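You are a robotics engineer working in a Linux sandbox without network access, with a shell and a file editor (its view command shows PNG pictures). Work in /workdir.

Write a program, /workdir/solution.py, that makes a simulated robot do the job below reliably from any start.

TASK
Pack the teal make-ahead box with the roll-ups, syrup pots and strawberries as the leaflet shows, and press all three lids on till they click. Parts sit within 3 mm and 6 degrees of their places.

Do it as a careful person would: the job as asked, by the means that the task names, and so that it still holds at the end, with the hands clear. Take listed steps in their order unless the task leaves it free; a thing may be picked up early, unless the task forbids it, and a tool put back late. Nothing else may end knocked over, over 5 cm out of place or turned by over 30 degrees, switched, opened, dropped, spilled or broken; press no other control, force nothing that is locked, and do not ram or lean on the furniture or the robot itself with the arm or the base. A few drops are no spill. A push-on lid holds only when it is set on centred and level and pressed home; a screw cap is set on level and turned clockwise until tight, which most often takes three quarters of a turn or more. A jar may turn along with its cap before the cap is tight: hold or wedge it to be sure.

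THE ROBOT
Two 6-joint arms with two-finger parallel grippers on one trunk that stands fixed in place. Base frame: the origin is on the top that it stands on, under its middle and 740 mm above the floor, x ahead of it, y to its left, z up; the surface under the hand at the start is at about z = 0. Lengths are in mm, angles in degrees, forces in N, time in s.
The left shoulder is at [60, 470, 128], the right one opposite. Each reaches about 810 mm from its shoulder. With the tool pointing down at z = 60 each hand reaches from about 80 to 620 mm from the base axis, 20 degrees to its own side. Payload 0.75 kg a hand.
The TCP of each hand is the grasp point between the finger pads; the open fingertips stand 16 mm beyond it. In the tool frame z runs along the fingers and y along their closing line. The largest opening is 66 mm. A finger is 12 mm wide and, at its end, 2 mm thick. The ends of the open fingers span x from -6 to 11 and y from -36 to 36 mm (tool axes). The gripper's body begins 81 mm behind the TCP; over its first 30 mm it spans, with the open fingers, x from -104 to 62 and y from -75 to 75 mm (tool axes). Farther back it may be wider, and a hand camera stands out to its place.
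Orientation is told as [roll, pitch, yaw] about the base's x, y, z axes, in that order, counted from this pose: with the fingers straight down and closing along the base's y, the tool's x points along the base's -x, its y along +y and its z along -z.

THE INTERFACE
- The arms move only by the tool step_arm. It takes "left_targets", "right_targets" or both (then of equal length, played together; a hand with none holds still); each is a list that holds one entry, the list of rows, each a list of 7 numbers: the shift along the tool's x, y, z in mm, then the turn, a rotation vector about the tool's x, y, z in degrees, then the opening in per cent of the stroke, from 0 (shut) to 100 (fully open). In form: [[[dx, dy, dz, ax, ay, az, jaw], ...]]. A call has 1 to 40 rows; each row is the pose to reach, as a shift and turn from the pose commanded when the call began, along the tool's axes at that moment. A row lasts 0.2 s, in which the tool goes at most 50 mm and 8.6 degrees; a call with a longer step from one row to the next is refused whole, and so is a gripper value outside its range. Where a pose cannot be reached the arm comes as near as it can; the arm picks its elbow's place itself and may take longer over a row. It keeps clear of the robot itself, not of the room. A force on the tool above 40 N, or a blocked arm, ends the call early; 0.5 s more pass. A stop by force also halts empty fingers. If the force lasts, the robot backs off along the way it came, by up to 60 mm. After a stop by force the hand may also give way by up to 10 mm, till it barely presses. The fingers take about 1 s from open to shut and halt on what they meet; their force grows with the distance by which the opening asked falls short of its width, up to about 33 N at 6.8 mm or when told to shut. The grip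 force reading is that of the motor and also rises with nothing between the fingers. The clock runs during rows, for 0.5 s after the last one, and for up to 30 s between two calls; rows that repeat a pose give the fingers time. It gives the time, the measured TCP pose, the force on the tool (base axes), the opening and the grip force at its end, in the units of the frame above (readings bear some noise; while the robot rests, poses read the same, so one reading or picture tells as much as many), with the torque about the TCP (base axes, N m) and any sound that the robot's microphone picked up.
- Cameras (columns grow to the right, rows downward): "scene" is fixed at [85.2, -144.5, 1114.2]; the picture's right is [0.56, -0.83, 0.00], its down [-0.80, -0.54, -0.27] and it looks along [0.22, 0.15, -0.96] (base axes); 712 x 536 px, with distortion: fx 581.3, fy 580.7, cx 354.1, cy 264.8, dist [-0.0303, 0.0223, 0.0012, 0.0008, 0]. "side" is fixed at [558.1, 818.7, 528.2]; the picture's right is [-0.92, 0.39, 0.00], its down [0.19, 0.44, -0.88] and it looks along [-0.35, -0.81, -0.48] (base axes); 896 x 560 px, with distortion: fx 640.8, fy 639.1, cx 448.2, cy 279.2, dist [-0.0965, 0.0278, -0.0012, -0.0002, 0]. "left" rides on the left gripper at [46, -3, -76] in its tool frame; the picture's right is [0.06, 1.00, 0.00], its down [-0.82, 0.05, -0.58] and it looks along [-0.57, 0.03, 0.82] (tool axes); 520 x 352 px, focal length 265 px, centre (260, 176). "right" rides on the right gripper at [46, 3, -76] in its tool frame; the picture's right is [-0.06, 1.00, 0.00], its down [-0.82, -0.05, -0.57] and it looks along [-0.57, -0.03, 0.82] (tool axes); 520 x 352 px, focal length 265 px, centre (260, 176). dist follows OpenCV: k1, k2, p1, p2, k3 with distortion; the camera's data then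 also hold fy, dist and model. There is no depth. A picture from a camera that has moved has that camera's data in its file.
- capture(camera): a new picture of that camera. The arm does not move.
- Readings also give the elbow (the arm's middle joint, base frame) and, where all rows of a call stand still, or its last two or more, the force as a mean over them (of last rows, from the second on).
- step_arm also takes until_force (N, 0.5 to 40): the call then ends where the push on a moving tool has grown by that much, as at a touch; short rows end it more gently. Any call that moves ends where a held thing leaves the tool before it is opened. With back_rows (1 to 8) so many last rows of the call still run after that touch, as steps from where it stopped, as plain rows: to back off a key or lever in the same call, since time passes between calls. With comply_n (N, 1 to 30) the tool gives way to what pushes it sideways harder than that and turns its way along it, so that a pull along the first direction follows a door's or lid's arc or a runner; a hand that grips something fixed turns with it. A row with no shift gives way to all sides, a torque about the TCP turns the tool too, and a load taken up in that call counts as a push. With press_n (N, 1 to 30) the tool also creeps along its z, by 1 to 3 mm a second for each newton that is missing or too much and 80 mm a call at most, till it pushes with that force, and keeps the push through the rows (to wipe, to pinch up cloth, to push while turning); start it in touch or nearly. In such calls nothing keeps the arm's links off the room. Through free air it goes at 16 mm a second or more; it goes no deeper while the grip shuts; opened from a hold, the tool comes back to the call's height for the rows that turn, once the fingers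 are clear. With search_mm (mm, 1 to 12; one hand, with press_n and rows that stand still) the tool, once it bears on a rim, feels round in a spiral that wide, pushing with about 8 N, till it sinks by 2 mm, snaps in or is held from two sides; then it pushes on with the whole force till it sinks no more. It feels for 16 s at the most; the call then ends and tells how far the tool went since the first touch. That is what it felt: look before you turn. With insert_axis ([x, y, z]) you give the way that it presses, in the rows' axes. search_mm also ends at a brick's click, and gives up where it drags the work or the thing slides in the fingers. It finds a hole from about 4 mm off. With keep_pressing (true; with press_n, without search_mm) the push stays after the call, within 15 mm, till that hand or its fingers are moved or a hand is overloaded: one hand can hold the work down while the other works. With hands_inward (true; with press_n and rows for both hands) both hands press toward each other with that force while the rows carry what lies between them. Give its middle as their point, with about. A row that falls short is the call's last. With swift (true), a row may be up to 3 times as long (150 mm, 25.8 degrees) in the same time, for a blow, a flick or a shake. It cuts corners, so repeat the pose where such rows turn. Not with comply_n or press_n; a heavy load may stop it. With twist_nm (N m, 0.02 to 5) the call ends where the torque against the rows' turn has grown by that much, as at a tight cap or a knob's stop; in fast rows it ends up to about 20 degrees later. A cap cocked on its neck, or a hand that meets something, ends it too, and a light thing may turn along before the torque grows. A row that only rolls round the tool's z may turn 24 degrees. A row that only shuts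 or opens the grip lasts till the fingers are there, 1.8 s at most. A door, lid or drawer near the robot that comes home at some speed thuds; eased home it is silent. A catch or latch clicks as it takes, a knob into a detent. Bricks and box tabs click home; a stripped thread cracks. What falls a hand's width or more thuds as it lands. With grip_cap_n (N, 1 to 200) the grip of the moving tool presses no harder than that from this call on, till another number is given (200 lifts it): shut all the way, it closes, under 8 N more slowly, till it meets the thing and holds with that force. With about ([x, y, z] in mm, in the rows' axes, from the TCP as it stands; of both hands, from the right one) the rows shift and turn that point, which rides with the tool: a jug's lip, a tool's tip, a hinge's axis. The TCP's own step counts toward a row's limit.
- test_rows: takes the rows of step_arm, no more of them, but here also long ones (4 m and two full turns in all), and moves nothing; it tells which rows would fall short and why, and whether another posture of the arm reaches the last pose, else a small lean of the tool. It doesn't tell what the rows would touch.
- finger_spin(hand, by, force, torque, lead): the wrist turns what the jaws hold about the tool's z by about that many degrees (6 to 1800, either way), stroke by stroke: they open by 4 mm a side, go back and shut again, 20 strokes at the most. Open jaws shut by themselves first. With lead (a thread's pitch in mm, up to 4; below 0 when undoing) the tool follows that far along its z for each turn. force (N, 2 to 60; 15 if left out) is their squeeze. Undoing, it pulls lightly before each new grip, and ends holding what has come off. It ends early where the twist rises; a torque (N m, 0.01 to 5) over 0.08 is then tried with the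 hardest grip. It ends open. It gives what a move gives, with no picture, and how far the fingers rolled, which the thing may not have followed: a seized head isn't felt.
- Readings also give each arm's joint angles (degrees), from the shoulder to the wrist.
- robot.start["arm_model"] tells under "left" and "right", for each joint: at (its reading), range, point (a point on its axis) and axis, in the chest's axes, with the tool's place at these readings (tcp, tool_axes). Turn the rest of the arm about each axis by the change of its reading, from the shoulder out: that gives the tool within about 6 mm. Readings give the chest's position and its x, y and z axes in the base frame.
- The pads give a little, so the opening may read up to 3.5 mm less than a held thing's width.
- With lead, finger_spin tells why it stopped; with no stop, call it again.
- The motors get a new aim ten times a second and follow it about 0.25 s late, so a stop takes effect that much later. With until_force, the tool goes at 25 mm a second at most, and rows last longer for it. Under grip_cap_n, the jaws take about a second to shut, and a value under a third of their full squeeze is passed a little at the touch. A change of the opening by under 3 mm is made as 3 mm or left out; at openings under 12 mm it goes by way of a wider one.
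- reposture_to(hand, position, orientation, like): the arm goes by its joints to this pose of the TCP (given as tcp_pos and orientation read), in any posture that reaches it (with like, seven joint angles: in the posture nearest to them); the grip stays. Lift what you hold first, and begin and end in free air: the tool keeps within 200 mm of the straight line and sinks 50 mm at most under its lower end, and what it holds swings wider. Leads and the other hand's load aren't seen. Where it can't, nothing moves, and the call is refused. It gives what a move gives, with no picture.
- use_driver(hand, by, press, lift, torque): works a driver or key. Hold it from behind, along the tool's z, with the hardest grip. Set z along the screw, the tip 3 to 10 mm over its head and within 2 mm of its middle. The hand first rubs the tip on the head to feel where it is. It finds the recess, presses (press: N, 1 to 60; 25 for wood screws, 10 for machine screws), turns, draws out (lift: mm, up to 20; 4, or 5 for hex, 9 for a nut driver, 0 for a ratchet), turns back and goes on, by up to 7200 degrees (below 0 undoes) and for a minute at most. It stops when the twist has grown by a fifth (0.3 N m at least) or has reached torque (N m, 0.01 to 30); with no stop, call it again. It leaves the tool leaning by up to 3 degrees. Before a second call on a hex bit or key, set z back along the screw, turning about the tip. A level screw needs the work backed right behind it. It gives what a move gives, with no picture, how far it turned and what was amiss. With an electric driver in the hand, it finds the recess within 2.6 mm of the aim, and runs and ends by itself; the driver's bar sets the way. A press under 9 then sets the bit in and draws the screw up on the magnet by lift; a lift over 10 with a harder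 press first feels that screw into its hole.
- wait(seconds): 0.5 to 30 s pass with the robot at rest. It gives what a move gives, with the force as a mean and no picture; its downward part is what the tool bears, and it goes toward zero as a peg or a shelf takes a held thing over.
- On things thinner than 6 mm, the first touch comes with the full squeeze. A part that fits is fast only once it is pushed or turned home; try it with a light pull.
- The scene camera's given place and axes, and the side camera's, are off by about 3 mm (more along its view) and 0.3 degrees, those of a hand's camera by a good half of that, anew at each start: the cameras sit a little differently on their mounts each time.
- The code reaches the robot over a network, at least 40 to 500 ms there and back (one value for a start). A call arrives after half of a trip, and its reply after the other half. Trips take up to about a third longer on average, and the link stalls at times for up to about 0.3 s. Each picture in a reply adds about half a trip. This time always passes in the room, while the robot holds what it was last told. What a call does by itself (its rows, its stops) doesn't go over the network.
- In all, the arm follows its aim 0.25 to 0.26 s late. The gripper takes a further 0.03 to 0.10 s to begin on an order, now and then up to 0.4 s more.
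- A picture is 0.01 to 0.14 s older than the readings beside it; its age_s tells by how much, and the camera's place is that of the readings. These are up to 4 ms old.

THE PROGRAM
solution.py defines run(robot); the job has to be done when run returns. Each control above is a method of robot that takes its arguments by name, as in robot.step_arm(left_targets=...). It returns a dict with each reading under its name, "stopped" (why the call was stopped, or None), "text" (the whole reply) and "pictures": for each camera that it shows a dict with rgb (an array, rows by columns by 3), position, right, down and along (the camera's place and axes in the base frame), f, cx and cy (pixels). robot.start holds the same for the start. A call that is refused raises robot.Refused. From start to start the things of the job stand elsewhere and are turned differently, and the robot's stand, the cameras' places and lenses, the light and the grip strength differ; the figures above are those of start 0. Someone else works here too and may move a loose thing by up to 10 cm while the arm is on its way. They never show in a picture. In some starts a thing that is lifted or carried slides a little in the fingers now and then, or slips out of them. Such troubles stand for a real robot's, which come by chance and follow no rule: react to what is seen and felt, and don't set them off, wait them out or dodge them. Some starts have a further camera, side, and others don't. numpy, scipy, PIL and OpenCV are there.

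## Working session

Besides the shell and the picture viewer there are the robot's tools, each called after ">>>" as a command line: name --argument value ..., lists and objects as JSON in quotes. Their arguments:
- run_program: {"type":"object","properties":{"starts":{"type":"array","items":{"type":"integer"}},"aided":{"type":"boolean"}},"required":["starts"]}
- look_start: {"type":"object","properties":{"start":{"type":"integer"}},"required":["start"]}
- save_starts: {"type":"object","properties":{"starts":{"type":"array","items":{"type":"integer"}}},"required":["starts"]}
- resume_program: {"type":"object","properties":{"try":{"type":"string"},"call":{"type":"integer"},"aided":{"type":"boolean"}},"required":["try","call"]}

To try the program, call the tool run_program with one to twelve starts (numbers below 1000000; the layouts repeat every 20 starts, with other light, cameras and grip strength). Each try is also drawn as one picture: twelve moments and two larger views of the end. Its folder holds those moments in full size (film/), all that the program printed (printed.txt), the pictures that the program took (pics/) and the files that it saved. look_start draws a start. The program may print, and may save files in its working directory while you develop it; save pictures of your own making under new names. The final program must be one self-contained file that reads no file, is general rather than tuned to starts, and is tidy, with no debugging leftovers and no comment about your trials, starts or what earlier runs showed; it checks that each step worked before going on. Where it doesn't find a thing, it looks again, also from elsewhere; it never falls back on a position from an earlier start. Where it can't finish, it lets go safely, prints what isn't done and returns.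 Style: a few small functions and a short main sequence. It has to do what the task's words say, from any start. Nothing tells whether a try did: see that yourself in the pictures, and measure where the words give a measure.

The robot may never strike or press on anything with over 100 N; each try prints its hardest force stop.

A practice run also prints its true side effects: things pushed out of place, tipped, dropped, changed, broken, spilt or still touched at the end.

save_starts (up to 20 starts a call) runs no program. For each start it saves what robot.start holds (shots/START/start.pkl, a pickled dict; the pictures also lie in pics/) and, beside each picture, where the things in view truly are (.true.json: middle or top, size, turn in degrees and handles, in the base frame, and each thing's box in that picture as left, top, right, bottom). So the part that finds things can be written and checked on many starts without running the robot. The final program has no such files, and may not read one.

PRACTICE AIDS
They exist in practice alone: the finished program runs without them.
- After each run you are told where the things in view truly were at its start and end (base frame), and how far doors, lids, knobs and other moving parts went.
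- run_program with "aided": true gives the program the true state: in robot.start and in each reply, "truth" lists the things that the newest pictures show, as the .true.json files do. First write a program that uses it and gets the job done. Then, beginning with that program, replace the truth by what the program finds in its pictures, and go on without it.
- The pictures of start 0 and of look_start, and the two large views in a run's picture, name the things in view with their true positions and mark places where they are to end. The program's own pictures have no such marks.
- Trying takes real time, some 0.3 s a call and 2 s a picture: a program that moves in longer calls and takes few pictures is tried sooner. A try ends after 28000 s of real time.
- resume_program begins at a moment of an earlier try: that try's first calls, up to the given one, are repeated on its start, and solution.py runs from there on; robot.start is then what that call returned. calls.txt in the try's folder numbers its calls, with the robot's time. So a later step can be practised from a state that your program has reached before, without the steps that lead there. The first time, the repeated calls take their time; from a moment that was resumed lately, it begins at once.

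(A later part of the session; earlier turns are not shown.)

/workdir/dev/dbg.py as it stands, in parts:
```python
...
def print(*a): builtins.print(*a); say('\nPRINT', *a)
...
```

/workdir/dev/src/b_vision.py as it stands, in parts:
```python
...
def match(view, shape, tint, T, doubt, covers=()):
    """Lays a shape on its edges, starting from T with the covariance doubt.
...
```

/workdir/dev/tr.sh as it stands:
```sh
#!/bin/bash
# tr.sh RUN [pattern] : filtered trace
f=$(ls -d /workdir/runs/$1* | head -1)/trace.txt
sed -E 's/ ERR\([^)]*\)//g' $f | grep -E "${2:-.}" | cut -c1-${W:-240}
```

```bash
cd /workdir; cat > dev/seg.sh <<'E'
#!/bin/bash
# seg.sh RUN from to : trace lines between two calls, without the things out of focus
W=2000 /workdir/dev/tr.sh $1 | awk -v a=$2 -v b=$3 '{if(match($0,/#[0-9]+/)) n=substr($0,RSTART+1,RLENGTH-1)+0} n>=a&&n<=b' | python3 -c "
import sys,re
for l in sys.stdin:
    l=l.rstrip()
    if l.startswith('LOOK'):
        h,t=l.split('s:',1); l=h.rsplit(' ',1)[0]+':'+';'.join(p for p in t.split(';') if ('<' in p and (' NO ' not in p or p.count('/')>2 or p is t.split(';')[-1])) or 'SOUGHT' in p or ' d[' in p)
    l=re.sub(r\"\{'until_force': 15\}|; the commanded.*|\s+$\",'',l); print(re.sub(r' +',' ',l)[:${W:-220}])"
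E
chmod +x dev/seg.sh; dev/seg.sh 019_start17 96 112; echo; dev/seg.sh 019_start13 272 292;  echo; dev/seg.sh 019_start13 462 492
```

```text
 #96 t=166 r (244.4 -222.6 46.9 | -89.8 tilt 0.2) o2.8 F[-1.3, 0.3, 7.0] g33.2 {'grip_cap_n': 200}
 #97 t=168 r (245.1 -222.8 71.2 | -89.9 tilt 0.6) o2.8 F[0.0, -0.1, -2.5] g33.1 miss [ 0.7 -0.2 -0.7]
LOOK 37 #98 right: short divider <0.74/0.76/2 0.76/0.77/1>
-- carry short divider right
 #99 t=170 r (246.1 -222.3 109.6 | -89.9 tilt 0.7) o2.8 F[0.3, -0.1, -1.9] g33.1 miss [ 0.3 0.3 -0.9]
 #100 t=173 r (197.7 -54.3 110.1 | -89.6 tilt 0.8) o2.8 F[-0.6, -3.6, -1.7] g32.9 miss [0.5 0.1 0. ]
LOOK 38 #101 left: box <0.99/0.89/0 0.99/0.89/0>; short divider <0.92/0.84/1 0.92/0.84/0>
LOOK 39 #102 right: box <0.96/0.86/3 0.96/0.87/2>; short divider NO <0.47/0.51/0 0.46/0.51/0>
 #103 t=176 r (196.6 -54.2 98.0 | -89.3 tilt 0.6) o2.8 F[0.0, 0.8, 1.3] g33.3 miss [-0.5 0. -0.8]
 #104 t=177 r (196.2 -53.6 88.4 | -89.2 tilt 0.5) o2.8 F[0.3, 0.2, 1.9] g32.2 miss [-0.9 0.7 -0.3]
LOOK 40 #105 left: box <0.98/0.88/1 0.97/0.87/0>; short divider <0.96/0.86/1 0.97/0.86/1>
LOOK 41 #106 right: box <0.93/0.80/3 0.93/0.80/2>; short divider NO <0.53/0.57/0 0.56/0.56/5>
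-- insert short divider right
 #107 t=179 r (197.1 -54.2 86.4 | -90.1 tilt 0.4) o2.8 F[1.0, 2.7, 0.4] g33.1 miss [ 0. 0.1 -0.5]
 #108 t=181 r (196.9 -54.5 81.6 | -89.9 tilt 0.4) o2.8 F[-1.7, -1.4, 6.5] g33.1 miss [-0.2 -0.2 2.2]
LOOK 42 #109 left: box <0.97/0.88/0 0.97/0.88/0>; short divider <0.96/0.85/1 0.96/0.85/0>
LOOK 43 #110 right: box <0.90/0.79/1 0.89/0.79/0>; short divider NO <0.52/0.56/0 0.55/0.55/4>
 #111 t=185 r (197.6 -51.5 70.3 | -89.7 tilt 1.9) o2.8 F[-6.0, -14.8, 31.0] g33.0 miss [ 0.7 2.5 24.8]
-- let_go short divider box right
 #112 t=186 r (197.1 -51.1 70.7 | -90.0 tilt 2.0) o19.8 F[-0.1, 0.0, -0.9] g0.2 ["right hand out of reach, approached as far as the arm can: row 1 (row 1: the arm can't take that pose from this posture; short by 0.0 mm a

LOOK 103 #272 left: box <0.93/0.80/2 0.91/0.85/3>; rack <0.98/0.94/1 0.98/0.94/0>; roll-up <0.84/0.84/0 0.83/0.83/0 0.84/0.84/0>
LOOK 104 #273 right: box HIDDEN <->; rack HIDDEN <->; roll-up HIDDEN <->
CHECK roll-up True offset [0.45 0.38 0.38] tries 1 rel [-0.2 -0.4 0.1 -0. 0.3 0.2] TRUE in box (-54.0 27.0 21.0 | 0.0 tilt 0.0) 16
-- fill syrup pot
-- approach syrup pot left
 #274 t=412 r (316.5 -272.5 211.0 | -70.4 tilt 31.7) o66.1 F[-1.6, -1.1, -0.2] g0.1 miss [ 1.1 -0.8 -0.5]
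 #275 t=418 l (236.9 308.8 136.9 | -135.0 tilt 0.1) o66.1 F[1.0, -2.2, 1.0] g0.1 miss [-1.2 -0.9 -1.5]
LOOK 105 #276 left: syrup pot <0.91/0.89/1 0.90/0.88/1 0.91/0.90/0>
 #277 t=419 l (263.0 334.8 84.0 | -135.1 tilt 0.2) o66.1 F[0.7, -0.5, 1.1] g0.0 miss [ 0.1 -0.1 -0. ]
LOOK 106 #278 left: syrup pot NO <0.01/0.02/0 0.03/0.03/1 0.04/0.06/4>
CHECK syrup pot False offset [411.23 0.24 0.04] tries 0 rel [-410.8 18.6 0.2 0. -0. 90. ]
-- take syrup pot left
 #279 t=421 l (262.7 335.8 81.8 | -135.2 tilt 0.1) o57.1 F[0.0, -0.2, 0.5] g0.0
 #280 t=423 l (262.7 335.8 59.0 | -135.2 tilt 0.2) o57.1 F[-0.5, -0.1, 1.3] g0.1 miss [-0.2 0.9 0.4]
 #281 t=424 l (263.1 334.9 42.7 | -134.6 tilt 0.2) o57.1 F[-0.4, 0.8, 1.1] g0.1 miss [ 0.2 0. -0.4]
 #282 t=429 l (262.2 335.3 40.8 | -134.6 tilt 0.1) o0.0 F[-1.1, -0.8, -0.1] g23.8 {'grip_cap_n': 8}
PRINT Setback: the fingers have missed the syrup pot
-- recover
 #283 t=430 l (262.2 335.3 40.5 | -134.7 tilt 0.2) o10.1 F[0.8, -0.5, 0.1] g0.1
 #284 t=432 l (258.2 337.2 105.8 | -134.8 tilt 1.1) o10.1 F[0.0, 0.4, -2.2] g0.0
-- approach syrup pot left
 #285 t=435 l (229.5 325.5 138.6 | -164.8 tilt 0.3) o65.9 F[1.0, -0.2, -1.2] g0.2 miss [-0.3 1. -0.1]
LOOK 107 #286 left: syrup pot NO <0.01/0.02/0 0.02/0.02/0 0.02/0.02/0>
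PRINT Setback: the syrup pot is not where it was
-- recover
 #287 t=440 l (290.2 433.8 217.9 | 75.7 tilt 7.1) o65.9 F[-1.6, 0.0, -0.7] g0.0 miss [ 0.2 -0.1 0. ]
LOOK 108 #288 left: SOUGHT syrup pot (319.5 282.9 4.3 | 0.0 tilt 0.0)
-- approach syrup pot left
 #289 t=447 l (288.4 274.3 139.8 | -164.8 tilt 0.3) o65.9 F[-1.7, 1.1, 0.3] g0.0 miss [-0.2 -0.3 1.5]
LOOK 109 #290 left: syrup pot <0.94/0.88/3 0.94/0.87/1 0.94/0.91/0>
 #291 t=449 l (322.0 285.6 83.6 | -165.2 tilt 0.1) o65.9 F[1.0, -0.5, 1.2] g0.1 miss [-0.4 0.8 -0.4]
LOOK 110 #292 left: syrup pot <1.00/0.95/2 0.99/0.95/2 0.98/0.96/0>
CHECK syrup pot False offset [370.62 0.51 0.09] tries 0 rel [-362.5 77. 0.5 0.1 -0.1 90.1]
-- take syrup pot left

LOOK 171 #462 left: strawberry <0.74/0.74/3 0.78/0.78/2>
-- carry strawberry left
 #463 t=722 l (249.8 254.8 91.3 | 0.2 tilt 0.2) o40.3 F[0.6, -0.4, -2.3] g5.5 miss [-0.4 -0.4 0.3]
 #464 t=727 l (147.2 -34.2 91.5 | 89.9 tilt 0.3) o40.3 F[-0.2, 3.4, -0.9] g5.2 miss [-0.4 -0.7 0.5]
LOOK 172 #465 right: box <0.91/0.82/3 0.93/0.83/2>; strawberry <0.72/0.72/1 0.70/0.70/0>
LOOK 173 #466 left: box <1.00/0.85/1 0.99/0.87/1>; strawberry <0.86/0.86/1 0.92/0.92/1>
 #467 t=731 l (145.7 -33.2 48.5 | 90.3 tilt 0.2) o40.3 F[-0.5, 0.1, -0.3] g4.9 miss [-2.1 -0.1 -0.4]
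 #468 t=732 l (148.3 -33.5 39.6 | 90.5 tilt 0.4) o40.3 F[-0.1, -0.6, 1.5] g5.2 miss [ 0.4 -0.5 0.7]
LOOK 174 #469 right: box <0.96/0.85/1 0.96/0.85/1>; strawberry NO <0.53/0.53/0 0.50/0.50/0>
LOOK 175 #470 left: box <1.00/0.90/1 1.00/0.91/0>; strawberry <0.85/0.85/1 0.88/0.88/1>
-- insert strawberry left
 #471 t=734 l (147.5 -32.0 35.5 | 90.8 tilt 0.0) o40.3 F[-0.3, 1.1, 0.2] g5.0 miss [-0.4 0.9 -1.6]
 #472 t=736 l (148.2 -32.6 29.7 | 91.0 tilt 0.1) o40.3 F[0.4, -0.2, 1.6] g4.7 miss [0.3 0.3 0.2]
LOOK 176 #473 right: box <0.95/0.86/1 0.95/0.85/0>; strawberry NO <0.48/0.48/0 0.49/0.49/0>
LOOK 177 #474 left: box <1.00/0.91/2 1.00/0.93/1>; strawberry <0.87/0.87/1 0.95/0.95/0>
 #475 t=738 l (149.6 -32.0 28.3 | 91.0 tilt 0.3) o40.3 F[-0.2, -0.9, -0.4] g5.2 miss [ 1.7 0.7 -0.8]
-- let_go strawberry box left
 #476 t=739 l (150.1 -32.0 28.1 | 91.0 tilt 0.4) o49.1 F[1.2, -3.2, 1.6] g0.0
 #477 t=742 l (149.8 -32.4 84.1 | 91.0 tilt 0.4) o49.3 F[-0.3, -0.6, -1.1] g0.0 miss [ 0.1 -0.5 0.1]
-- approach strawberry right
 #478 t=744 l (222.4 164.2 209.0 | 69.8 tilt 32.2) o66.1 F[0.8, -1.8, 0.4] g0.1 miss [ 0.5 0.6 -2.2]
 #479 t=747 r (150.4 -61.0 137.8 | -90.1 tilt 0.4) o66.1 F[-0.3, -2.4, 0.1] g0.1 miss [ 0.4 0.9 -0.1]
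LOOK 178 #480 right: box <0.89/0.84/3 0.90/0.84/0>; strawberry <0.78/0.78/1 0.79/0.79/0 0.84/0.84/0>
 #481 t=749 r (151.1 -26.8 84.5 | -90.5 tilt 0.1) o66.1 F[-0.3, -2.2, 1.2] g0.1 miss [0.9 1.2 0.5]
LOOK 179 #482 right: box <0.83/0.81/4 0.83/0.83/3>; strawberry <0.85/0.85/1 0.84/0.84/0 0.90/0.90/1>
LOOK 180 #483 left: box <0.89/0.82/1 0.88/0.85/0>; strawberry <0.87/0.87/0 0.87/0.87/0 0.89/0.89/0>
CHECK strawberry False offset [2.4 0.52 0.35] tries 1 rel [ 2.4 -0.4 0.4 0. -0.2 -0.3] TRUE in box (37.0 -43.0 4.3 | 91.0 tilt 0.0) 0
-- take strawberry right
 #484 t=753 r (150.3 -25.9 84.5 | -90.5 tilt 0.2) o48.1 F[-0.2, -2.5, 0.3] g0.1
 #485 t=755 r (149.1 -28.6 59.0 | -90.2 tilt 0.3) o48.1 F[-0.1, 0.0, 1.1] g0.1 miss [-0.9 -0.5 0.7]
 #486 t=757 r (150.5 -28.0 28.6 | -90.3 tilt 0.2) o47.9 F[-0.2, -1.1, 7.1] g0.1 miss [0.4 0. 1.7]
 #487 t=759 r (151.4 -27.7 28.7 | -90.4 tilt 0.3) o40.7 F[0.6, -1.0, 6.5] g3.4 {'grip_cap_n': 5}
 #488 t=761 r (147.8 -26.4 49.6 | -90.0 tilt 0.4) o18.9 F[-0.8, 0.7, -0.3] g0.3 stopped in row 4 (right hand): the held thing left the tool
PRINT Setback: stopped in row 4 (right hand): the held thing left the tool
-- recover
 #489 t=762 r (145.3 -25.4 50.6 | -89.8 tilt 0.4) o0.0 F[-0.1, -0.2, 1.7] g9.6
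 #490 t=763 r (146.7 -25.3 50.6 | -89.8 tilt 0.4) o7.9 F[-0.3, 0.0, 1.6] g0.0
 #491 t=765 r (151.7 -31.7 109.4 | -90.8 tilt 1.4) o7.9 F[-0.1, 1.4, -0.9] g0.0
 #492 t=767 r (129.1 -133.1 217.0 | -101.2 tilt 6.9) o65.9 F[0.8, 2.6, 1.0] g0.1 miss [ 0.7 -1.5 -0.8]
```

```bash
cd /workdir; dev/seg.sh 019_start17 360 379; echo; dev/seg.sh 019_start2 116 141;  echo; dev/seg.sh 019_start2 193 204; dev/seg.sh 019_start2 417 428
```

```text
LOOK 137 #360 left: box <1.00/0.90/2 1.00/0.90/2>; syrup pot <1.00/0.95/0 1.00/0.95/0>
 #361 t=587 l (151.9 -81.9 42.5 | 90.4 tilt 1.0) o41.2 F[0.5, -2.9, -0.9] g5.7 miss [0.5 0.1 1.2]
-- let_go syrup pot box left
 #362 t=589 l (151.9 -82.0 42.9 | 90.4 tilt 1.0) o54.2 F[0.7, -3.2, 0.3] g0.0
 #363 t=591 l (152.8 -83.3 88.9 | 90.4 tilt 0.8) o54.2 F[-0.8, 0.2, -1.7] g0.1 miss [ 0.9 -0.6 5. ]
-- approach syrup pot right
 #364 t=594 l (224.1 114.6 210.6 | 70.1 tilt 31.9) o66.0 F[2.0, -2.6, 0.3] g0.1 miss [-0.9 0.3 -0.9]
 #365 t=597 r (152.8 -111.1 138.0 | -89.5 tilt 0.3) o65.6 F[-0.3, -2.5, -0.9] g0.0 miss [ 0.9 -0.2 -0.4]
LOOK 138 #366 right: box <0.71/0.68/4 0.71/0.68/4>; syrup pot <0.96/0.82/0 0.96/0.82/0 0.92/0.80/0>
 #367 t=600 r (151.8 -74.6 84.0 | -89.4 tilt 0.3) o65.6 F[-0.6, -2.9, 0.5] g0.1 miss [ 0.1 2. -0. ]
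LOOK 139 #368 right: box <0.96/0.88/3 0.96/0.87/2>; syrup pot <0.98/0.91/1 0.98/0.91/0 0.98/0.91/0>
LOOK 140 #369 left: box <0.96/0.88/1 0.96/0.89/0>; syrup pot <0.93/0.84/0 0.94/0.84/0 0.95/0.85/0>
CHECK syrup pot True offset [0.78 0.56 0.38] tries 1 rel [ 0.6 0.5 0.4 0.1 0.4 30.2] TRUE in box (83.0 -46.0 4.5 | -59.0 tilt 0.0) 0
-- fill pot lid
-- approach pot lid right
 #370 t=605 l (319.7 114.9 211.4 | 70.4 tilt 32.0) o66.0 F[-2.1, 1.5, -2.1] g0.0 miss [ 1. 0.6 -0.2]
 #371 t=608 r (108.2 -324.8 123.3 | -119.6 tilt 23.9) o65.6 F[0.9, 2.4, -0.9] g0.0 miss [-0.9 0.5 -0. ]
LOOK 141 #372 right: pot lid NO <0.37/0.37/1 0.36/0.36/0 0.38/0.38/0>
PRINT Setback: the pot lid is not where it was
-- recover
 #373 t=613 r (186.2 -402.8 217.4 | -37.4 tilt 7.8) o65.6 F[-1.0, 0.5, -1.9] g0.1 miss [ 0.8 -2. -0.7]
LOOK 142 #374 right: SOUGHT pot lid MISSING
 #375 t=618 l (251.1 490.1 247.8 | 129.9 tilt 0.8) o66.0 F[-0.9, 0.5, -1.0] g0.1 miss [ 1.1 0.1 -2.2]
 #376 t=622 r (249.9 -490.2 249.5 | -129.9 tilt 0.1) o65.6 F[-0.8, 0.3, -1.8] g0.0 miss [-0.1 -0.2 -0.5]
LOOK 143 #377 scene: SOUGHT pot lid (102.1 -335.9 0.0 | -0.0 tilt 0.0)
-- approach pot lid right
 #378 t=629 l (319.4 116.2 210.9 | 70.3 tilt 31.4) o66.0 F[-1.9, 2.3, -0.8] g0.0 miss [ 0.8 1.9 -0.7]
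 #379 t=632 r (111.6 -319.8 122.6 | -120.5 tilt 24.0) o65.6 F[0.4, -2.4, -0.1] g0.1 miss [ 0.9 1.3 -0.5]

LOOK 43 #116 left: box <0.80/0.83/1 0.81/0.83/1>; short divider <1.00/1.00/0 1.00/1.00/0 1.00/1.00/0>
LOOK 44 #117 right: box <0.93/0.87/1 0.93/0.88/1>; short divider <0.98/0.97/1 0.96/0.96/0 0.98/0.97/0>
CHECK short divider True offset [1.08 0.35 0.08] tries 1 rel [ -1.1 0.1 0.3 0.1 -0.1 -180. ] TRUE in box (60.0 1.0 4.0 | 0.0 tilt 0.0) 0
-- fill rack
-- approach rack left
 #118 t=236 r (270.5 -63.6 212.8 | -69.9 tilt 32.0) o66.0 F[-1.5, -1.8, -0.2] g0.0 miss [0.5 2.1 1.5]
 #119 t=241 l (405.5 524.4 142.4 | 90.1 tilt 0.9) o66.0 F[-2.1, -0.8, -1.2] g0.0 miss [-1.5 0.6 -3.1]
LOOK 45 #120 left: rack <0.99/0.93/1 0.99/0.93/1 0.98/0.94/0>
 #121 t=244 l (410.1 488.8 83.5 | 90.1 tilt 0.0) o66.0 F[0.1, 0.4, 1.9] g0.1 miss [ 2.9 0.2 -0.5]
LOOK 46 #122 left: rack NO <0.02/0.09/0 0.26/0.23/3 0.17/0.18/3>
CHECK rack False offset [420.17 0.5 0.22] tries 0 rel [-363.6 210.5 0.3 -0.2 0.1 -179.8]
-- take rack left
 #123 t=247 l (408.5 488.8 81.4 | 90.2 tilt 0.2) o19.2 F[0.2, 0.1, 0.3] g0.0
 #124 t=249 l (406.9 488.2 66.1 | 90.1 tilt 0.2) o19.2 F[0.5, -0.1, 1.0] g0.1 miss [-0.3 -0.3 0.5]
 #125 t=252 l (407.4 488.3 50.1 | 90.0 tilt 0.3) o19.2 F[-1.2, 0.0, 3.8] g0.1 stopped in row 7 (left hand): the force on the tool changed by as much as was asked
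PRINT Setback: stopped in row 7 (left hand): the force on the tool changed by as much as was asked
-- recover
 #126 t=254 l (407.4 487.9 112.6 | 90.0 tilt 0.8) o19.2 F[-0.6, 0.0, -2.9] g0.1
-- approach rack left
 #127 t=261 l (406.3 460.3 146.4 | -89.6 tilt 0.2) o66.0 F[-0.1, 0.3, -2.3] g0.0 miss [-1. 0.8 0.7]
LOOK 47 #128 left: rack <0.02/0.05/0 0.68/0.34/6 0.48/0.31/5> d[ 8.5 8.4 -0. -0. -0. 0. ]
 #129 t=264 l (397.9 501.8 82.6 | -89.8 tilt 0.1) o66.0 F[0.4, 0.0, 1.0] g0.1 miss [-0.9 -1.2 -1.4]
LOOK 48 #130 left: rack NO <0.50/0.34/2 0.51/0.35/1 0.51/0.35/0>
CHECK rack False offset [423.49 0.5 0.24] tries 0 rel [-372.2 202.1 0.3 -0.2 0.1 -179.8]
-- take rack left
 #131 t=267 l (397.1 502.9 80.4 | -90.0 tilt 0.3) o19.6 F[0.8, -0.6, 0.0] g0.1
 #132 t=269 l (398.9 502.8 66.5 | -90.1 tilt 0.1) o19.6 F[-0.6, -0.1, 2.2] g0.0 miss [ 0.1 -0.2 0.9]
 #133 t=271 l (399.5 502.1 41.6 | -89.6 tilt 0.4) o19.6 F[0.1, 0.1, 1.3] g0.0 miss [ 0.7 -0.9 1.1]
 #134 t=273 l (398.9 503.4 40.5 | -89.5 tilt 0.1) o0.0 F[0.8, 0.5, 1.0] g23.1 {'grip_cap_n': 200}
PRINT Setback: the fingers have missed the rack
-- recover
 #135 t=274 l (398.8 503.1 39.9 | -89.4 tilt 0.2) o10.0 F[0.9, -0.4, 0.9] g0.1
 #136 t=277 l (398.2 503.0 100.2 | -89.5 tilt 1.5) o10.0 F[0.5, -0.8, -2.1] g0.1
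-- approach rack left
 #137 t=278 l (396.1 467.4 145.2 | -90.1 tilt 0.5) o66.0 F[1.0, 0.9, -2.5] g0.0 miss [-2.8 -0.7 -0.5]
LOOK 49 #138 left: rack NO <0.40/0.28/0 0.41/0.29/0 0.36/0.26/0>
PRINT Setback: the rack is not where it was
-- recover
 #139 t=284 l (295.5 493.1 217.4 | -175.1 tilt 6.7) o66.0 F[1.5, -0.3, 0.3] g0.0 miss [ 1.3 -1.2 -0.3]
LOOK 50 #140 left: SOUGHT rack (398.2 452.7 4.4 | 89.4 tilt 0.1)
-- approach rack left
 #141 t=290 l (399.0 486.1 145.5 | 89.3 tilt 0.1) o66.0 F[-2.7, 0.4, 0.1] g0.1 miss [0.5 1.5 0.1]

LOOK 71 #193 left: box <1.00/0.88/0 1.00/0.92/0>; rack <0.98/0.88/0 0.98/0.89/0>; roll-up <0.61/0.61/0 0.63/0.63/0>
 #194 t=386 l (135.4 124.6 32.4 | 90.0 tilt 17.1) o21.2 F[-0.2, -0.1, 1.3] g4.7 miss [-0.1 0.5 0.4]
-- let_go roll-up rack left
 #195 t=388 l (134.6 124.4 31.7 | 89.9 tilt 17.3) o34.4 F[-0.6, -0.8, 0.7] g0.0
 #196 t=390 l (150.9 124.7 83.7 | 90.0 tilt 17.5) o34.4 F[-1.0, -0.1, -2.3] g0.1 miss [0.2 0. 0.4]
-- approach roll-up left
 #197 t=394 r (227.5 -256.0 210.4 | -98.3 tilt 14.9) o66.0 F[2.0, -1.7, -1.0] g0.0 stopped in row 9 (right hand): the arm was blocked
PRINT Setback: stopped in row 9 (right hand): the arm was blocked
-- recover
 #198 t=396 l (170.8 123.7 143.6 | 89.6 tilt 18.3) o34.4 F[0.3, 0.0, -0.6] g0.0 ['the right upper arm leant on something, up to 11 N', 'hardest press of base, trunk or arm so far: 34 N']
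-- approach roll-up left
 #199 t=398 r (229.2 -273.4 206.3 | -100.3 tilt 12.6) o66.0 F[0.4, -1.5, 0.3] g0.1 stopped in row 3 (right hand): the arm was blocked (upper arm on something outside)
PRINT Setback: stopped in row 3 (right hand): the arm was blocked (upper arm on something outside)
-- recover
-- approach roll-up left
 #200 t=400 r (233.0 -302.5 204.9 | -104.8 tilt 9.6) o66.0 F[0.7, -1.1, 0.6] g0.1 stopped in row 3 (right hand): the arm was blocked
PRINT Setback: stopped in row 3 (right hand): the arm was blocked
-- recover
-- approach roll-up left
 #201 t=403 r (253.9 -485.7 248.5 | -128.5 tilt 0.9) o66.0 F[-0.9, 0.4, -1.0] g0.0 ['the right upper arm leant on something, up to 11 N', 'hardest press of base, trunk or arm so far: 34 N'] miss [ 3.9 4.3 -1.5]
 #202 t=404 l (164.8 160.2 125.8 | 89.6 tilt 17.6) o66.0 F[0.8, -3.0, 0.1] g0.1 ['hardest press of base, trunk or arm so far: 34 N'] miss [-1.2 0.1 -7.8]
 #203 t=406 l (167.4 161.4 133.6 | 90.1 tilt 16.8) o66.0 F[-0.3, -0.8, -1.3] g0.0 ['hardest press of base, trunk or arm so far: 34 N'] miss [1.4 1.3 0. ]
LOOK 72 #204 left: box <0.94/0.81/7 0.94/0.81/3> d[ 1.6 -0.2 -0. -0. -0. 0.1]; rack <0.96/0.90/2 0.96/0.90/0>; roll-up <0.77/0.77/0 0.77/0.77/0 0.77/0.77/0>
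 #417 t=812 l (150.3 -12.5 84.5 | 90.7 tilt 0.3) o66.0 F[0.1, 4.0, 0.1] g0.1 ['hardest press of base, trunk or arm so far: 34 N'] miss [0.3 0.3 0.5]
LOOK 155 #418 left: box <0.98/0.85/2 0.98/0.85/0>; syrup pot <0.99/0.97/0 0.99/0.97/0 0.99/0.97/0>
LOOK 156 #419 right: box <0.90/0.87/1 0.91/0.87/1>; syrup pot <0.99/0.91/0 1.00/0.91/0 1.00/0.90/0>
CHECK syrup pot True offset [0.94 0.42 0.22] tries 1 rel [ 0.1 0.9 0.3 -0.1 -0.2 0.3] TRUE in box (83.0 -45.0 4.5 | -79.0 tilt 0.0) 0
-- fill pot lid
-- approach pot lid right
 #420 t=820 l (320.5 184.9 209.5 | 70.0 tilt 32.2) o66.0 F[-1.8, 0.8, -0.6] g0.0 ['hardest press of base, trunk or arm so far: 34 N'] miss [ 2.3 1.3 -1.7]
 #421 t=822 r (195.5 -219.9 181.6 | -80.8 tilt 20.1) o66.0 F[-0.2, -1.2, -0.5] g0.0 stopped in row 6 (right hand): the arm was blocked (upper arm on something outside)
PRINT Setback: stopped in row 6 (right hand): the arm was blocked (upper arm on something outside)
-- recover
-- approach pot lid right
 #422 t=825 r (200.0 -230.7 172.8 | -87.4 tilt 16.5) o66.0 F[-0.3, -0.6, -1.2] g0.0 stopped in row 3 (right hand): the arm was blocked (upper arm on something outside)
PRINT Setback: stopped in row 3 (right hand): the arm was blocked (upper arm on something outside)
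-- recover
-- approach pot lid right
 #423 t=828 r (198.6 -239.4 163.6 | -93.0 tilt 12.1) o66.0 F[0.0, -0.7, -0.5] g0.1 stopped in row 3 (right hand): the arm was blocked
PRINT Setback: stopped in row 3 (right hand): the arm was blocked
-- recover
-- approach pot lid right
 #424 t=833 r (117.5 -255.1 113.8 | -105.2 tilt 11.4) o66.0 F[0.1, -0.4, 0.6] g0.0 ['hardest press of base, trunk or arm so far: 43 N'] miss [2.3 2.5 3. ]
LOOK 157 #425 right: pot lid <0.95/0.95/0 0.95/0.95/0 0.95/0.95/0>
 #426 t=836 r (113.2 -262.2 83.5 | -105.1 tilt 11.9) o66.0 F[1.2, 0.2, 1.6] g0.1 ['hardest press of base, trunk or arm so far: 43 N'] miss [-0.6 1.1 0.5]
LOOK 158 #427 right: pot lid <0.94/0.94/0 0.94/0.94/0 0.95/0.95/0>
CHECK pot lid False offset [303.98 -30.54 0.12] tries 0 rel [ 166.9 -254. -30.6 0.1 0. 59.7]
-- take pot lid right
 #428 t=838 r (113.0 -262.5 83.0 | -105.0 tilt 12.0) o66.0 F[-0.9, -0.2, 1.5] g0.1 ['hardest press of base, trunk or arm so far: 43 N']
```

```bash
cd /workdir && wc -l dev/src/*.py dev/dbg.py && cat dev/src/a_geometry.py dev/src/b_vision.py
```

```text
  169 dev/src/a_geometry.py
  186 dev/src/b_vision.py
  187 dev/src/c_parts.py
   69 dev/src/d_belief.py
  209 dev/src/e_arm.py
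  169 dev/src/f_room.py
  369 dev/src/g_job.py
   94 dev/dbg.py
 1452 total
"""Packs the make-ahead box as its leaflet shows and presses the three lids on.

The scene camera finds the things; the hand cameras measure them by matching
outlines of known shapes. The same pictures calibrate the arms, whose motor
readings are some degrees off. Lengths are in mm, angles in degrees.
"""
from collections import namedtuple
from dataclasses import dataclass
from functools import lru_cache
from itertools import product

import cv2
import numpy as np
from numpy.linalg import inv, norm
from scipy import ndimage
from scipy.linalg import block_diag
from scipy.spatial import ConvexHull
from scipy.spatial.transform import Rotation


# ---------------------------------------------------------------- geometry

def pose(place=(0, 0, 0), turn=(0, 0, 0)):
    """A 4 x 4 pose from a place and a rotation vector."""
    T = np.eye(4)
    T[:3, :3] = cv2.Rodrigues(np.radians(np.asarray(turn, float)))[0]
    T[:3, 3] = place
    return T


def level(x=0, y=0, z=0, yaw=0):
    return pose((x, y, z), (0, 0, yaw))


def twist(T):
    """The place and the rotation vector of a pose, as six numbers."""
    return np.r_[T[:3, 3], Rotation.from_matrix(T[:3, :3]).as_rotvec(degrees=True)]


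def nudged(T, step):
    return T @ pose(step[:3], step[3:])


DOWN = pose(turn=(0, 180, 0))


def raised(T, height):
    return level(z=height) @ T


def adjoint(T):
    """Turns small steps of the frame T into steps of the frame that T is told in."""
    R = T[:3, :3]
    return np.block([[R, np.radians(np.cross(T[:3, 3], R, axisb=0, axisc=0))], [0 * R, R]])


def heading(T):
    return np.degrees(np.arctan2(T[1, 0], T[0, 0]))


def upright(T, z=None):
    """The level pose with the same place and heading, or else at this height."""
    return level(T[0, 3], T[1, 3], T[2, 3] if z is None else z, heading(T))


def apart(A, B):
    """The distance between two poses, seen from above."""
    return norm(A[:2, 3] - B[:2, 3])


def wrap(angle, period=360):
    return (angle + period / 2) % period - period / 2


def carried(T, points):
    return np.asarray(points, float) @ T[:3, :3].T + T[:3, 3]


def variances(*spreads):
    return np.diag(np.square(np.array(spreads, float)))


def block(xs, ys, zs):
    return np.array([(x, y, z) for x in xs for y in ys for z in zs], float)


def lathe(profile, sides=32):
    """The corners of a round solid from its (radius, height) profile."""
    a = np.arange(sides) * 2 * np.pi / sides
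    return np.vstack([np.c_[r * np.cos(a), r * np.sin(a), np.full(sides, z)] for r, z in profile])


def rounded(x, y, radius, profile, steps=3):
    """Copies of an (outset, height) profile round a rectangle with round corners."""
    out, z = np.array(profile, float).T
    loop = []
    for k, (sx, sy) in enumerate([(1, 1), (-1, 1), (-1, -1), (1, -1)]):
        for a in (k + np.linspace(0, 1, steps + 1)) * np.pi / 2:
            loop.append(np.c_[sx * (x - radius) + (radius + out) * np.cos(a),
                              sy * (y - radius) + (radius + out) * np.sin(a), z])
    return loop


def wall(loop):
    """The convex pieces between neighbouring profiles of a closed loop."""
    return [np.r_[a, b] for a, b in zip(loop, loop[1:] + loop[:1]) if norm(a - b) > 1e-6]


class Shape:
    """A union of convex solids, with sample points along its edges."""

    def __init__(self, solids, spacing=3.0):
        hulls = [ConvexHull(points) for points in solids]
        self.corners = [h.points[h.vertices] for h in hulls]
        self.planes = [np.unique(h.equations.round(5), axis=0) for h in hulls]
        every = np.vstack(self.corners)
        self.bounds = block(*zip(every.min(0), every.max(0)))
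        samples = []
        for k, hull in enumerate(hulls):
            rows = self._edge_samples(hull, spacing)
            for planes in self.planes[:k] + self.planes[k + 1:]:
                rows = rows[(rows[:, :3] @ planes[:, :3].T + planes[:, 3]).max(1) > 0.02]
            samples.append(rows)
        samples = np.vstack(samples)
        self.points, self.along, self.face_a, self.face_b = np.split(samples[:, :12], 4, axis=1)
        self.length = samples[:, 12]
        self.sharp = (self.face_a * self.face_b).sum(1) < 0.6

    @staticmethod
    def _edge_samples(hull, spacing):
        rows, normals = [], hull.equations[:, :3]
        for i, triangle in enumerate(hull.simplices):
            for corner, j in enumerate(hull.neighbors[i]):
                if j > i and normals[i] @ normals[j] < 0.9999:
                    a, b = hull.points[np.delete(triangle, corner)]
                    size = norm(b - a)
                    n = max(1, round(size / spacing))
                    rows += [[*(a + (b - a) * (m + 0.5) / n), *(b - a) / size,
                              *normals[i], *normals[j], size / n] for m in range(n)]
        return np.array(rows)

    @staticmethod
    def _near(seen, rays, grow):
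        """Which rays pass through the rectangle round these points of a camera's frame."""
        if seen[:, 2].min() < 5:
            return np.full(len(rays), seen[:, 2].max() > 5)
        flat, margin = seen[:, :2] / seen[:, 2:], (2 * abs(grow) + 0.1) / seen[:, 2].min()
        return ((rays[:, :2] > flat.min(0) - margin) & (rays[:, :2] < flat.max(0) + margin)).all(1)

    def depth(self, T, rays, grow=0.0):
        """How deep the rays (x, y, 1) of a camera go before they meet the shape at T."""
        depth, back = np.full(len(rays), np.inf), inv(T)
        if not self._near(carried(T, self.bounds), rays, grow).any():
            return depth
        origin, ways = back[:3, 3], rays @ back[:3, :3].T
        for corners, planes in zip(self.corners, self.planes):
            near = self._near(carried(T, corners), rays, grow)
            if near.any():
                slope = ways[near] @ planes[:, :3].T + 1e-12
                t = -(planes[:, :3] @ origin + planes[:, 3] - grow) / slope
                enter, leave = np.where(slope < 0, t, 0).max(1), np.where(slope > 0, t, np.inf).min(1)
                depth[near] = np.minimum(depth[near], np.where(enter < leave, enter, np.inf))
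        return depth

    def gap(self, points):
        """About how far the nearest of these points is from the shape, up to 15; negative inside."""
        low, high = self.bounds[0] - 15, self.bounds[-1] + 15
        points = points[((points > low) & (points < high)).all(1)]
        return min((points @ planes[:, :3].T + planes[:, 3]).max(1).min(initial=15) for planes in self.planes)


# ---------------------------------------------------------------- pictures

WOOD = np.array([190, 152, 110])
WOOD_RANGE = ((18, 46), (0.25, 0.58), (60, 252))


def in_range(image, bounds):
    """From 0 to 1: whether colours lie within soft bounds of hue, saturation and value."""
    hsv = cv2.cvtColor(image.astype(np.float32), cv2.COLOR_RGB2HSV)
    hsv[..., 0] = (hsv[..., 0] + 60) % 360 - 60
    low, high = np.array(bounds, float).T
    return np.clip(np.minimum(hsv - low, high - hsv) / (4, 0.12, 50) + 0.5, 0, 1).prod(-1)


class View:
    """A picture without distortion."""

    def __init__(self, picture):
        rgb = picture["rgb"]
        self.focal = picture["f"]
        self.centre = np.array([picture["cx"], picture["cy"]]) - 0.5
        if picture.get("dist") is not None:
            u, v = self.centre
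            given = np.array([[self.focal, 0, u], [0, picture["fy"], v], [0, 0, 1]])
            ideal = np.array([[self.focal, 0, u], [0, self.focal, v], [0, 0, 1]])
            rgb = cv2.undistort(rgb, given, np.array(picture["dist"], float), None, ideal)
        self.image = cv2.GaussianBlur(rgb.astype(np.float32), (0, 0), 0.6)
        self.size = np.array(rgb.shape[1::-1])
        turn = Rotation.from_matrix(np.c_[picture["right"], picture["down"], picture["along"]])
        self.told_pose = pose(picture["position"], turn.as_rotvec(degrees=True))

    def pixels(self, points):
        return points[..., :2] / points[..., 2:] * self.focal + self.centre

    def rays(self, pixels):
        return np.c_[(pixels - self.centre) / self.focal, np.ones(len(pixels))]

    def holds(self, pixels):
        return ((pixels > 3) & (pixels < self.size - 4)).all(-1)

    def colours(self, pixels):
        return cv2.remap(self.image, pixels.astype(np.float32), None, cv2.INTER_LINEAR,
                         borderMode=cv2.BORDER_REPLICATE)

    def likeness(self, bounds):
        """How well each pixel lies in a colour range, with the table top as a white card."""
        wood = in_range(self.image, WOOD_RANGE) > 0.5
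        gain = WOOD / np.median(self.image[wood], axis=0) if wood.mean() > 0.03 else 1
        return in_range(self.image * gain, bounds)


class Outline:
    """The edges of a shape that a view shows, given the shape's pose T in the camera."""

    def __init__(self, view, shape, T, covers=()):
        points, turn = carried(T, shape.points), T[:3, :3]
        front_a = (shape.face_a @ turn.T * points).sum(1) < 0
        front_b = (shape.face_b @ turn.T * points).sum(1) < 0
        drawn = np.where(shape.sharp, front_a | front_b, front_a ^ front_b)
        i = np.flatnonzero(drawn & (points[:, 2] > 20))
        i = i[view.holds(view.pixels(points[i]))]
        for cover, place, grow in [*covers, (shape, T, -0.1)]:
            i = i[cover.depth(place, points[i] / points[i, 2:], grow) > points[i, 2] - 0.3]
        points, self.index = points[i], i
        self.pixels, self.play = view.pixels(points), 0.3 * view.focal / points[:, 2]
        step = view.pixels(points + 0.1 * shape.along[i] @ turn.T) - self.pixels + 1e-9
        self.tangent = step / norm(step, axis=1, keepdims=True)
        self.normal = self.tangent @ [[0, 1], [-1, 0]]
        inside = [np.isfinite(shape.depth(T, view.rays(self.pixels + s * self.normal))) for s in (0.6, -0.6)]
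        self.normal[inside[0]] *= -1
        self.outer = inside[0] != inside[1]
        self.weight = np.minimum(10 * norm(step, axis=1) * shape.length[i], 6) * np.where(self.outer, 1, 0.3)
        pull = np.c_[self.normal, -(self.normal * points[:, :2]).sum(1) / points[:, 2]]
        pull = pull * view.focal / points[:, 2:] @ turn
        self.slopes = np.c_[pull, np.radians(np.cross(shape.points[i], pull))]

    def evidence(self, view, tint, reach):
        """Where edges cross each sample's normal, and how much each looks like the shape's."""
        steps = np.arange(-2 * reach - 6, 2 * reach + 7) / 2
        line = self.pixels[:, None] + steps[:, None] * self.normal[:, None]
        strips = [view.colours(line + s * self.tangent[:, None]) for s in (-1, 0, 1)]
        colour = sum(strips) / 3
        scale = ndimage.uniform_filter1d(colour.mean(2), 9, axis=1) + 40
        change = norm(np.roll(colour, -1, 1) - np.roll(colour, 1, 1), axis=2) / scale
        sideways = norm(strips[2] - strips[0], axis=2) / scale / 2
        before, after = np.roll(change, 1, 1), np.roll(change, -1, 1)
        peak = (change > before) & (change >= after) & (abs(steps) <= reach)
        offset = steps + peak * 0.25 * (before - after) / np.minimum(before - 2 * change + after, -1e-6)
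        hue = tint(colour)
        drop = np.clip(np.roll(hue, 4, 1) - np.roll(hue, -4, 1), -0.2, 0.8)
        likeness = np.where(self.outer[:, None], 0.2 + drop, 0.6)
        return offset, peak * likeness * change ** 2 / (change ** 2 + 4 * sideways ** 2 + 0.04 ** 2)


def best_guess(outline, strength, doubt, reach):
    """The step of pose, among those that the doubt allows, that lays most samples on edges."""
    random = np.random.default_rng(0)
    rows, middle = np.arange(len(strength))[:, None], strength.shape[1] // 2
    mean, spread, firmness = np.zeros(6), doubt, inv(doubt)
    for blur in np.geomspace(max(reach / 5, 1.5), 0.8, 6):
        field = np.minimum(ndimage.gaussian_filter1d(strength, 2 * blur, axis=1) * 5 * blur, 1)
        guesses = random.multivariate_normal(mean, spread, 600, check_valid="ignore")
        columns = np.clip(np.rint(2 * outline.slopes @ guesses.T).astype(int) + middle, 0, 2 * middle)
        score = 0.1 * outline.weight @ field[rows, columns] - 0.5 * (guesses @ firmness * guesses).sum(1)
        best = guesses[np.argsort(score)[-30:]]
        mean, spread = best[-8:].mean(0), 1.5 * np.cov(best.T)
    return mean


Fit = namedtuple("Fit", "pose information pull share score surprise")


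def match(view, shape, tint, T, doubt, covers=()):
    """Lays a shape on its edges, starting from T with the covariance doubt.

    Gives the pose, the information and the pull that the edges have on it, and how much
    they confirm of the silhouette (share) and of all edges (score); None if little is in view.
    """
    expected, firmness = T, inv(doubt)
    for stage in range(4):
        outline = Outline(view, shape, T, covers)
        if outline.weight.sum() < 25:
            return None
        J = outline.slopes
        if stage == 0:
            reach = int(np.clip(3 * np.sqrt(np.percentile((J @ doubt * J).sum(1), 80)), 3, 60))
            T = nudged(T, best_guess(outline, outline.evidence(view, tint, reach)[1], doubt, reach))
            continue
        offset, strength = outline.evidence(view, tint, 7)
        step, so_far = np.zeros(6), twist(inv(expected) @ T)
        for blur in np.geomspace(2.5 / stage, 0.6, 6):
            miss, width = offset - (J @ step)[:, None], np.hypot(blur, outline.play)
            vote = strength * np.exp(-0.5 * (miss / width[:, None]) ** 2)
            total = vote.sum(1)
            weight = outline.weight * total / (total + 0.15) / (15 * width ** 2)
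            information = J.T @ (J * weight[:, None])
            pull = J.T @ (weight * (vote * miss).sum(1) / (total + 1e-9))
            step += np.linalg.solve(information + firmness, pull - firmness @ (so_far + step))
        T = nudged(T, step)
    confirmed = np.minimum(total / np.where(outline.outer, 0.6, 0.45), 1)
    share, score = (np.average(confirmed, weights=outline.weight * k + 1e-6) for k in (outline.outer, 1))
    shift = twist(inv(expected) @ T)
    return Fit(T, information, firmness @ shift, share, score, shift @ firmness @ shift)


CELL = 2.5
TABLE = np.stack(np.meshgrid(np.arange(-40, 600, CELL), np.arange(-620, 660, CELL), indexing="ij"), -1)


def footprint(solids, yaw):
    """A pattern that is positive under the solids and negative round them."""
    corners = [carried(level(yaw=yaw), solid)[:, 1::-1] / CELL for solid in solids]
    half = int(abs(np.vstack(corners)).max()) + 7

    def filled(groups):
        mask = np.zeros((2 * half + 1, 2 * half + 1), np.uint8)
        for points in groups:
            cv2.fillConvexPoly(mask, cv2.convexHull(np.rint((points + half) * 8).astype(np.int32)), 1, shift=3)
        return mask

    inside, distance = filled(corners), ndimage.distance_transform_edt(1 - filled([np.vstack(corners)]))
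    round_it = (distance > 1) & (distance < 5)
    return (inside / inside.sum() - round_it / round_it.sum()).astype(np.float32)


def likely_places(view, camera, kind):
    """Where a kind of thing stands out in its colour: (x, y, yaw), the likeliest first."""
    solids = kind.solids[:kind.coloured]
    corners = np.vstack(solids)
    layers = np.dstack([kind.tint(view.image), view.likeness(kind.colour)]).astype(np.float32)
    plan = np.zeros(TABLE.shape, np.float32)
    for z in np.linspace(corners[:, 2].min(), corners[:, 2].max(), 5)[2:] + 3 - kind.bottom:
        seen = carried(inv(camera), np.dstack([TABLE, np.full(TABLE.shape[:2], z)]))
        pixels = view.pixels(np.maximum(seen, (-np.inf, -np.inf, 1))).astype(np.float32)
        plan += cv2.remap(layers, pixels, None, cv2.INTER_LINEAR, borderMode=cv2.BORDER_REPLICATE) / 3
    plan[..., 1] *= view.holds(pixels) & (TABLE[..., 0] < 540)
    yaws = [0] if len(kind.turns) > 2 else np.arange(0, 180, np.degrees(5 / abs(corners[:, :2]).max()))
    patterns = [footprint(solids, yaw) for yaw in yaws]
    scores = np.array([cv2.filter2D(plan.sum(-1), -1, pattern) * cv2.filter2D(plan[..., 1], -1, pattern.clip(0))
                       for pattern in patterns])
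    best, room = scores.max(0), max(13, int(np.ptp(corners[:, :2], axis=0).min() / CELL))
    peaks = np.argwhere((best == ndimage.maximum_filter(best, room)) & (best > 0.04))
    peaks = sorted(map(tuple, peaks), key=lambda cell: -best[cell])[:kind.count + 6]
    return [(*TABLE[i, j], yaws[scores[:, i, j].argmax()] + twin) for i, j in peaks for twin in kind.twins]
```

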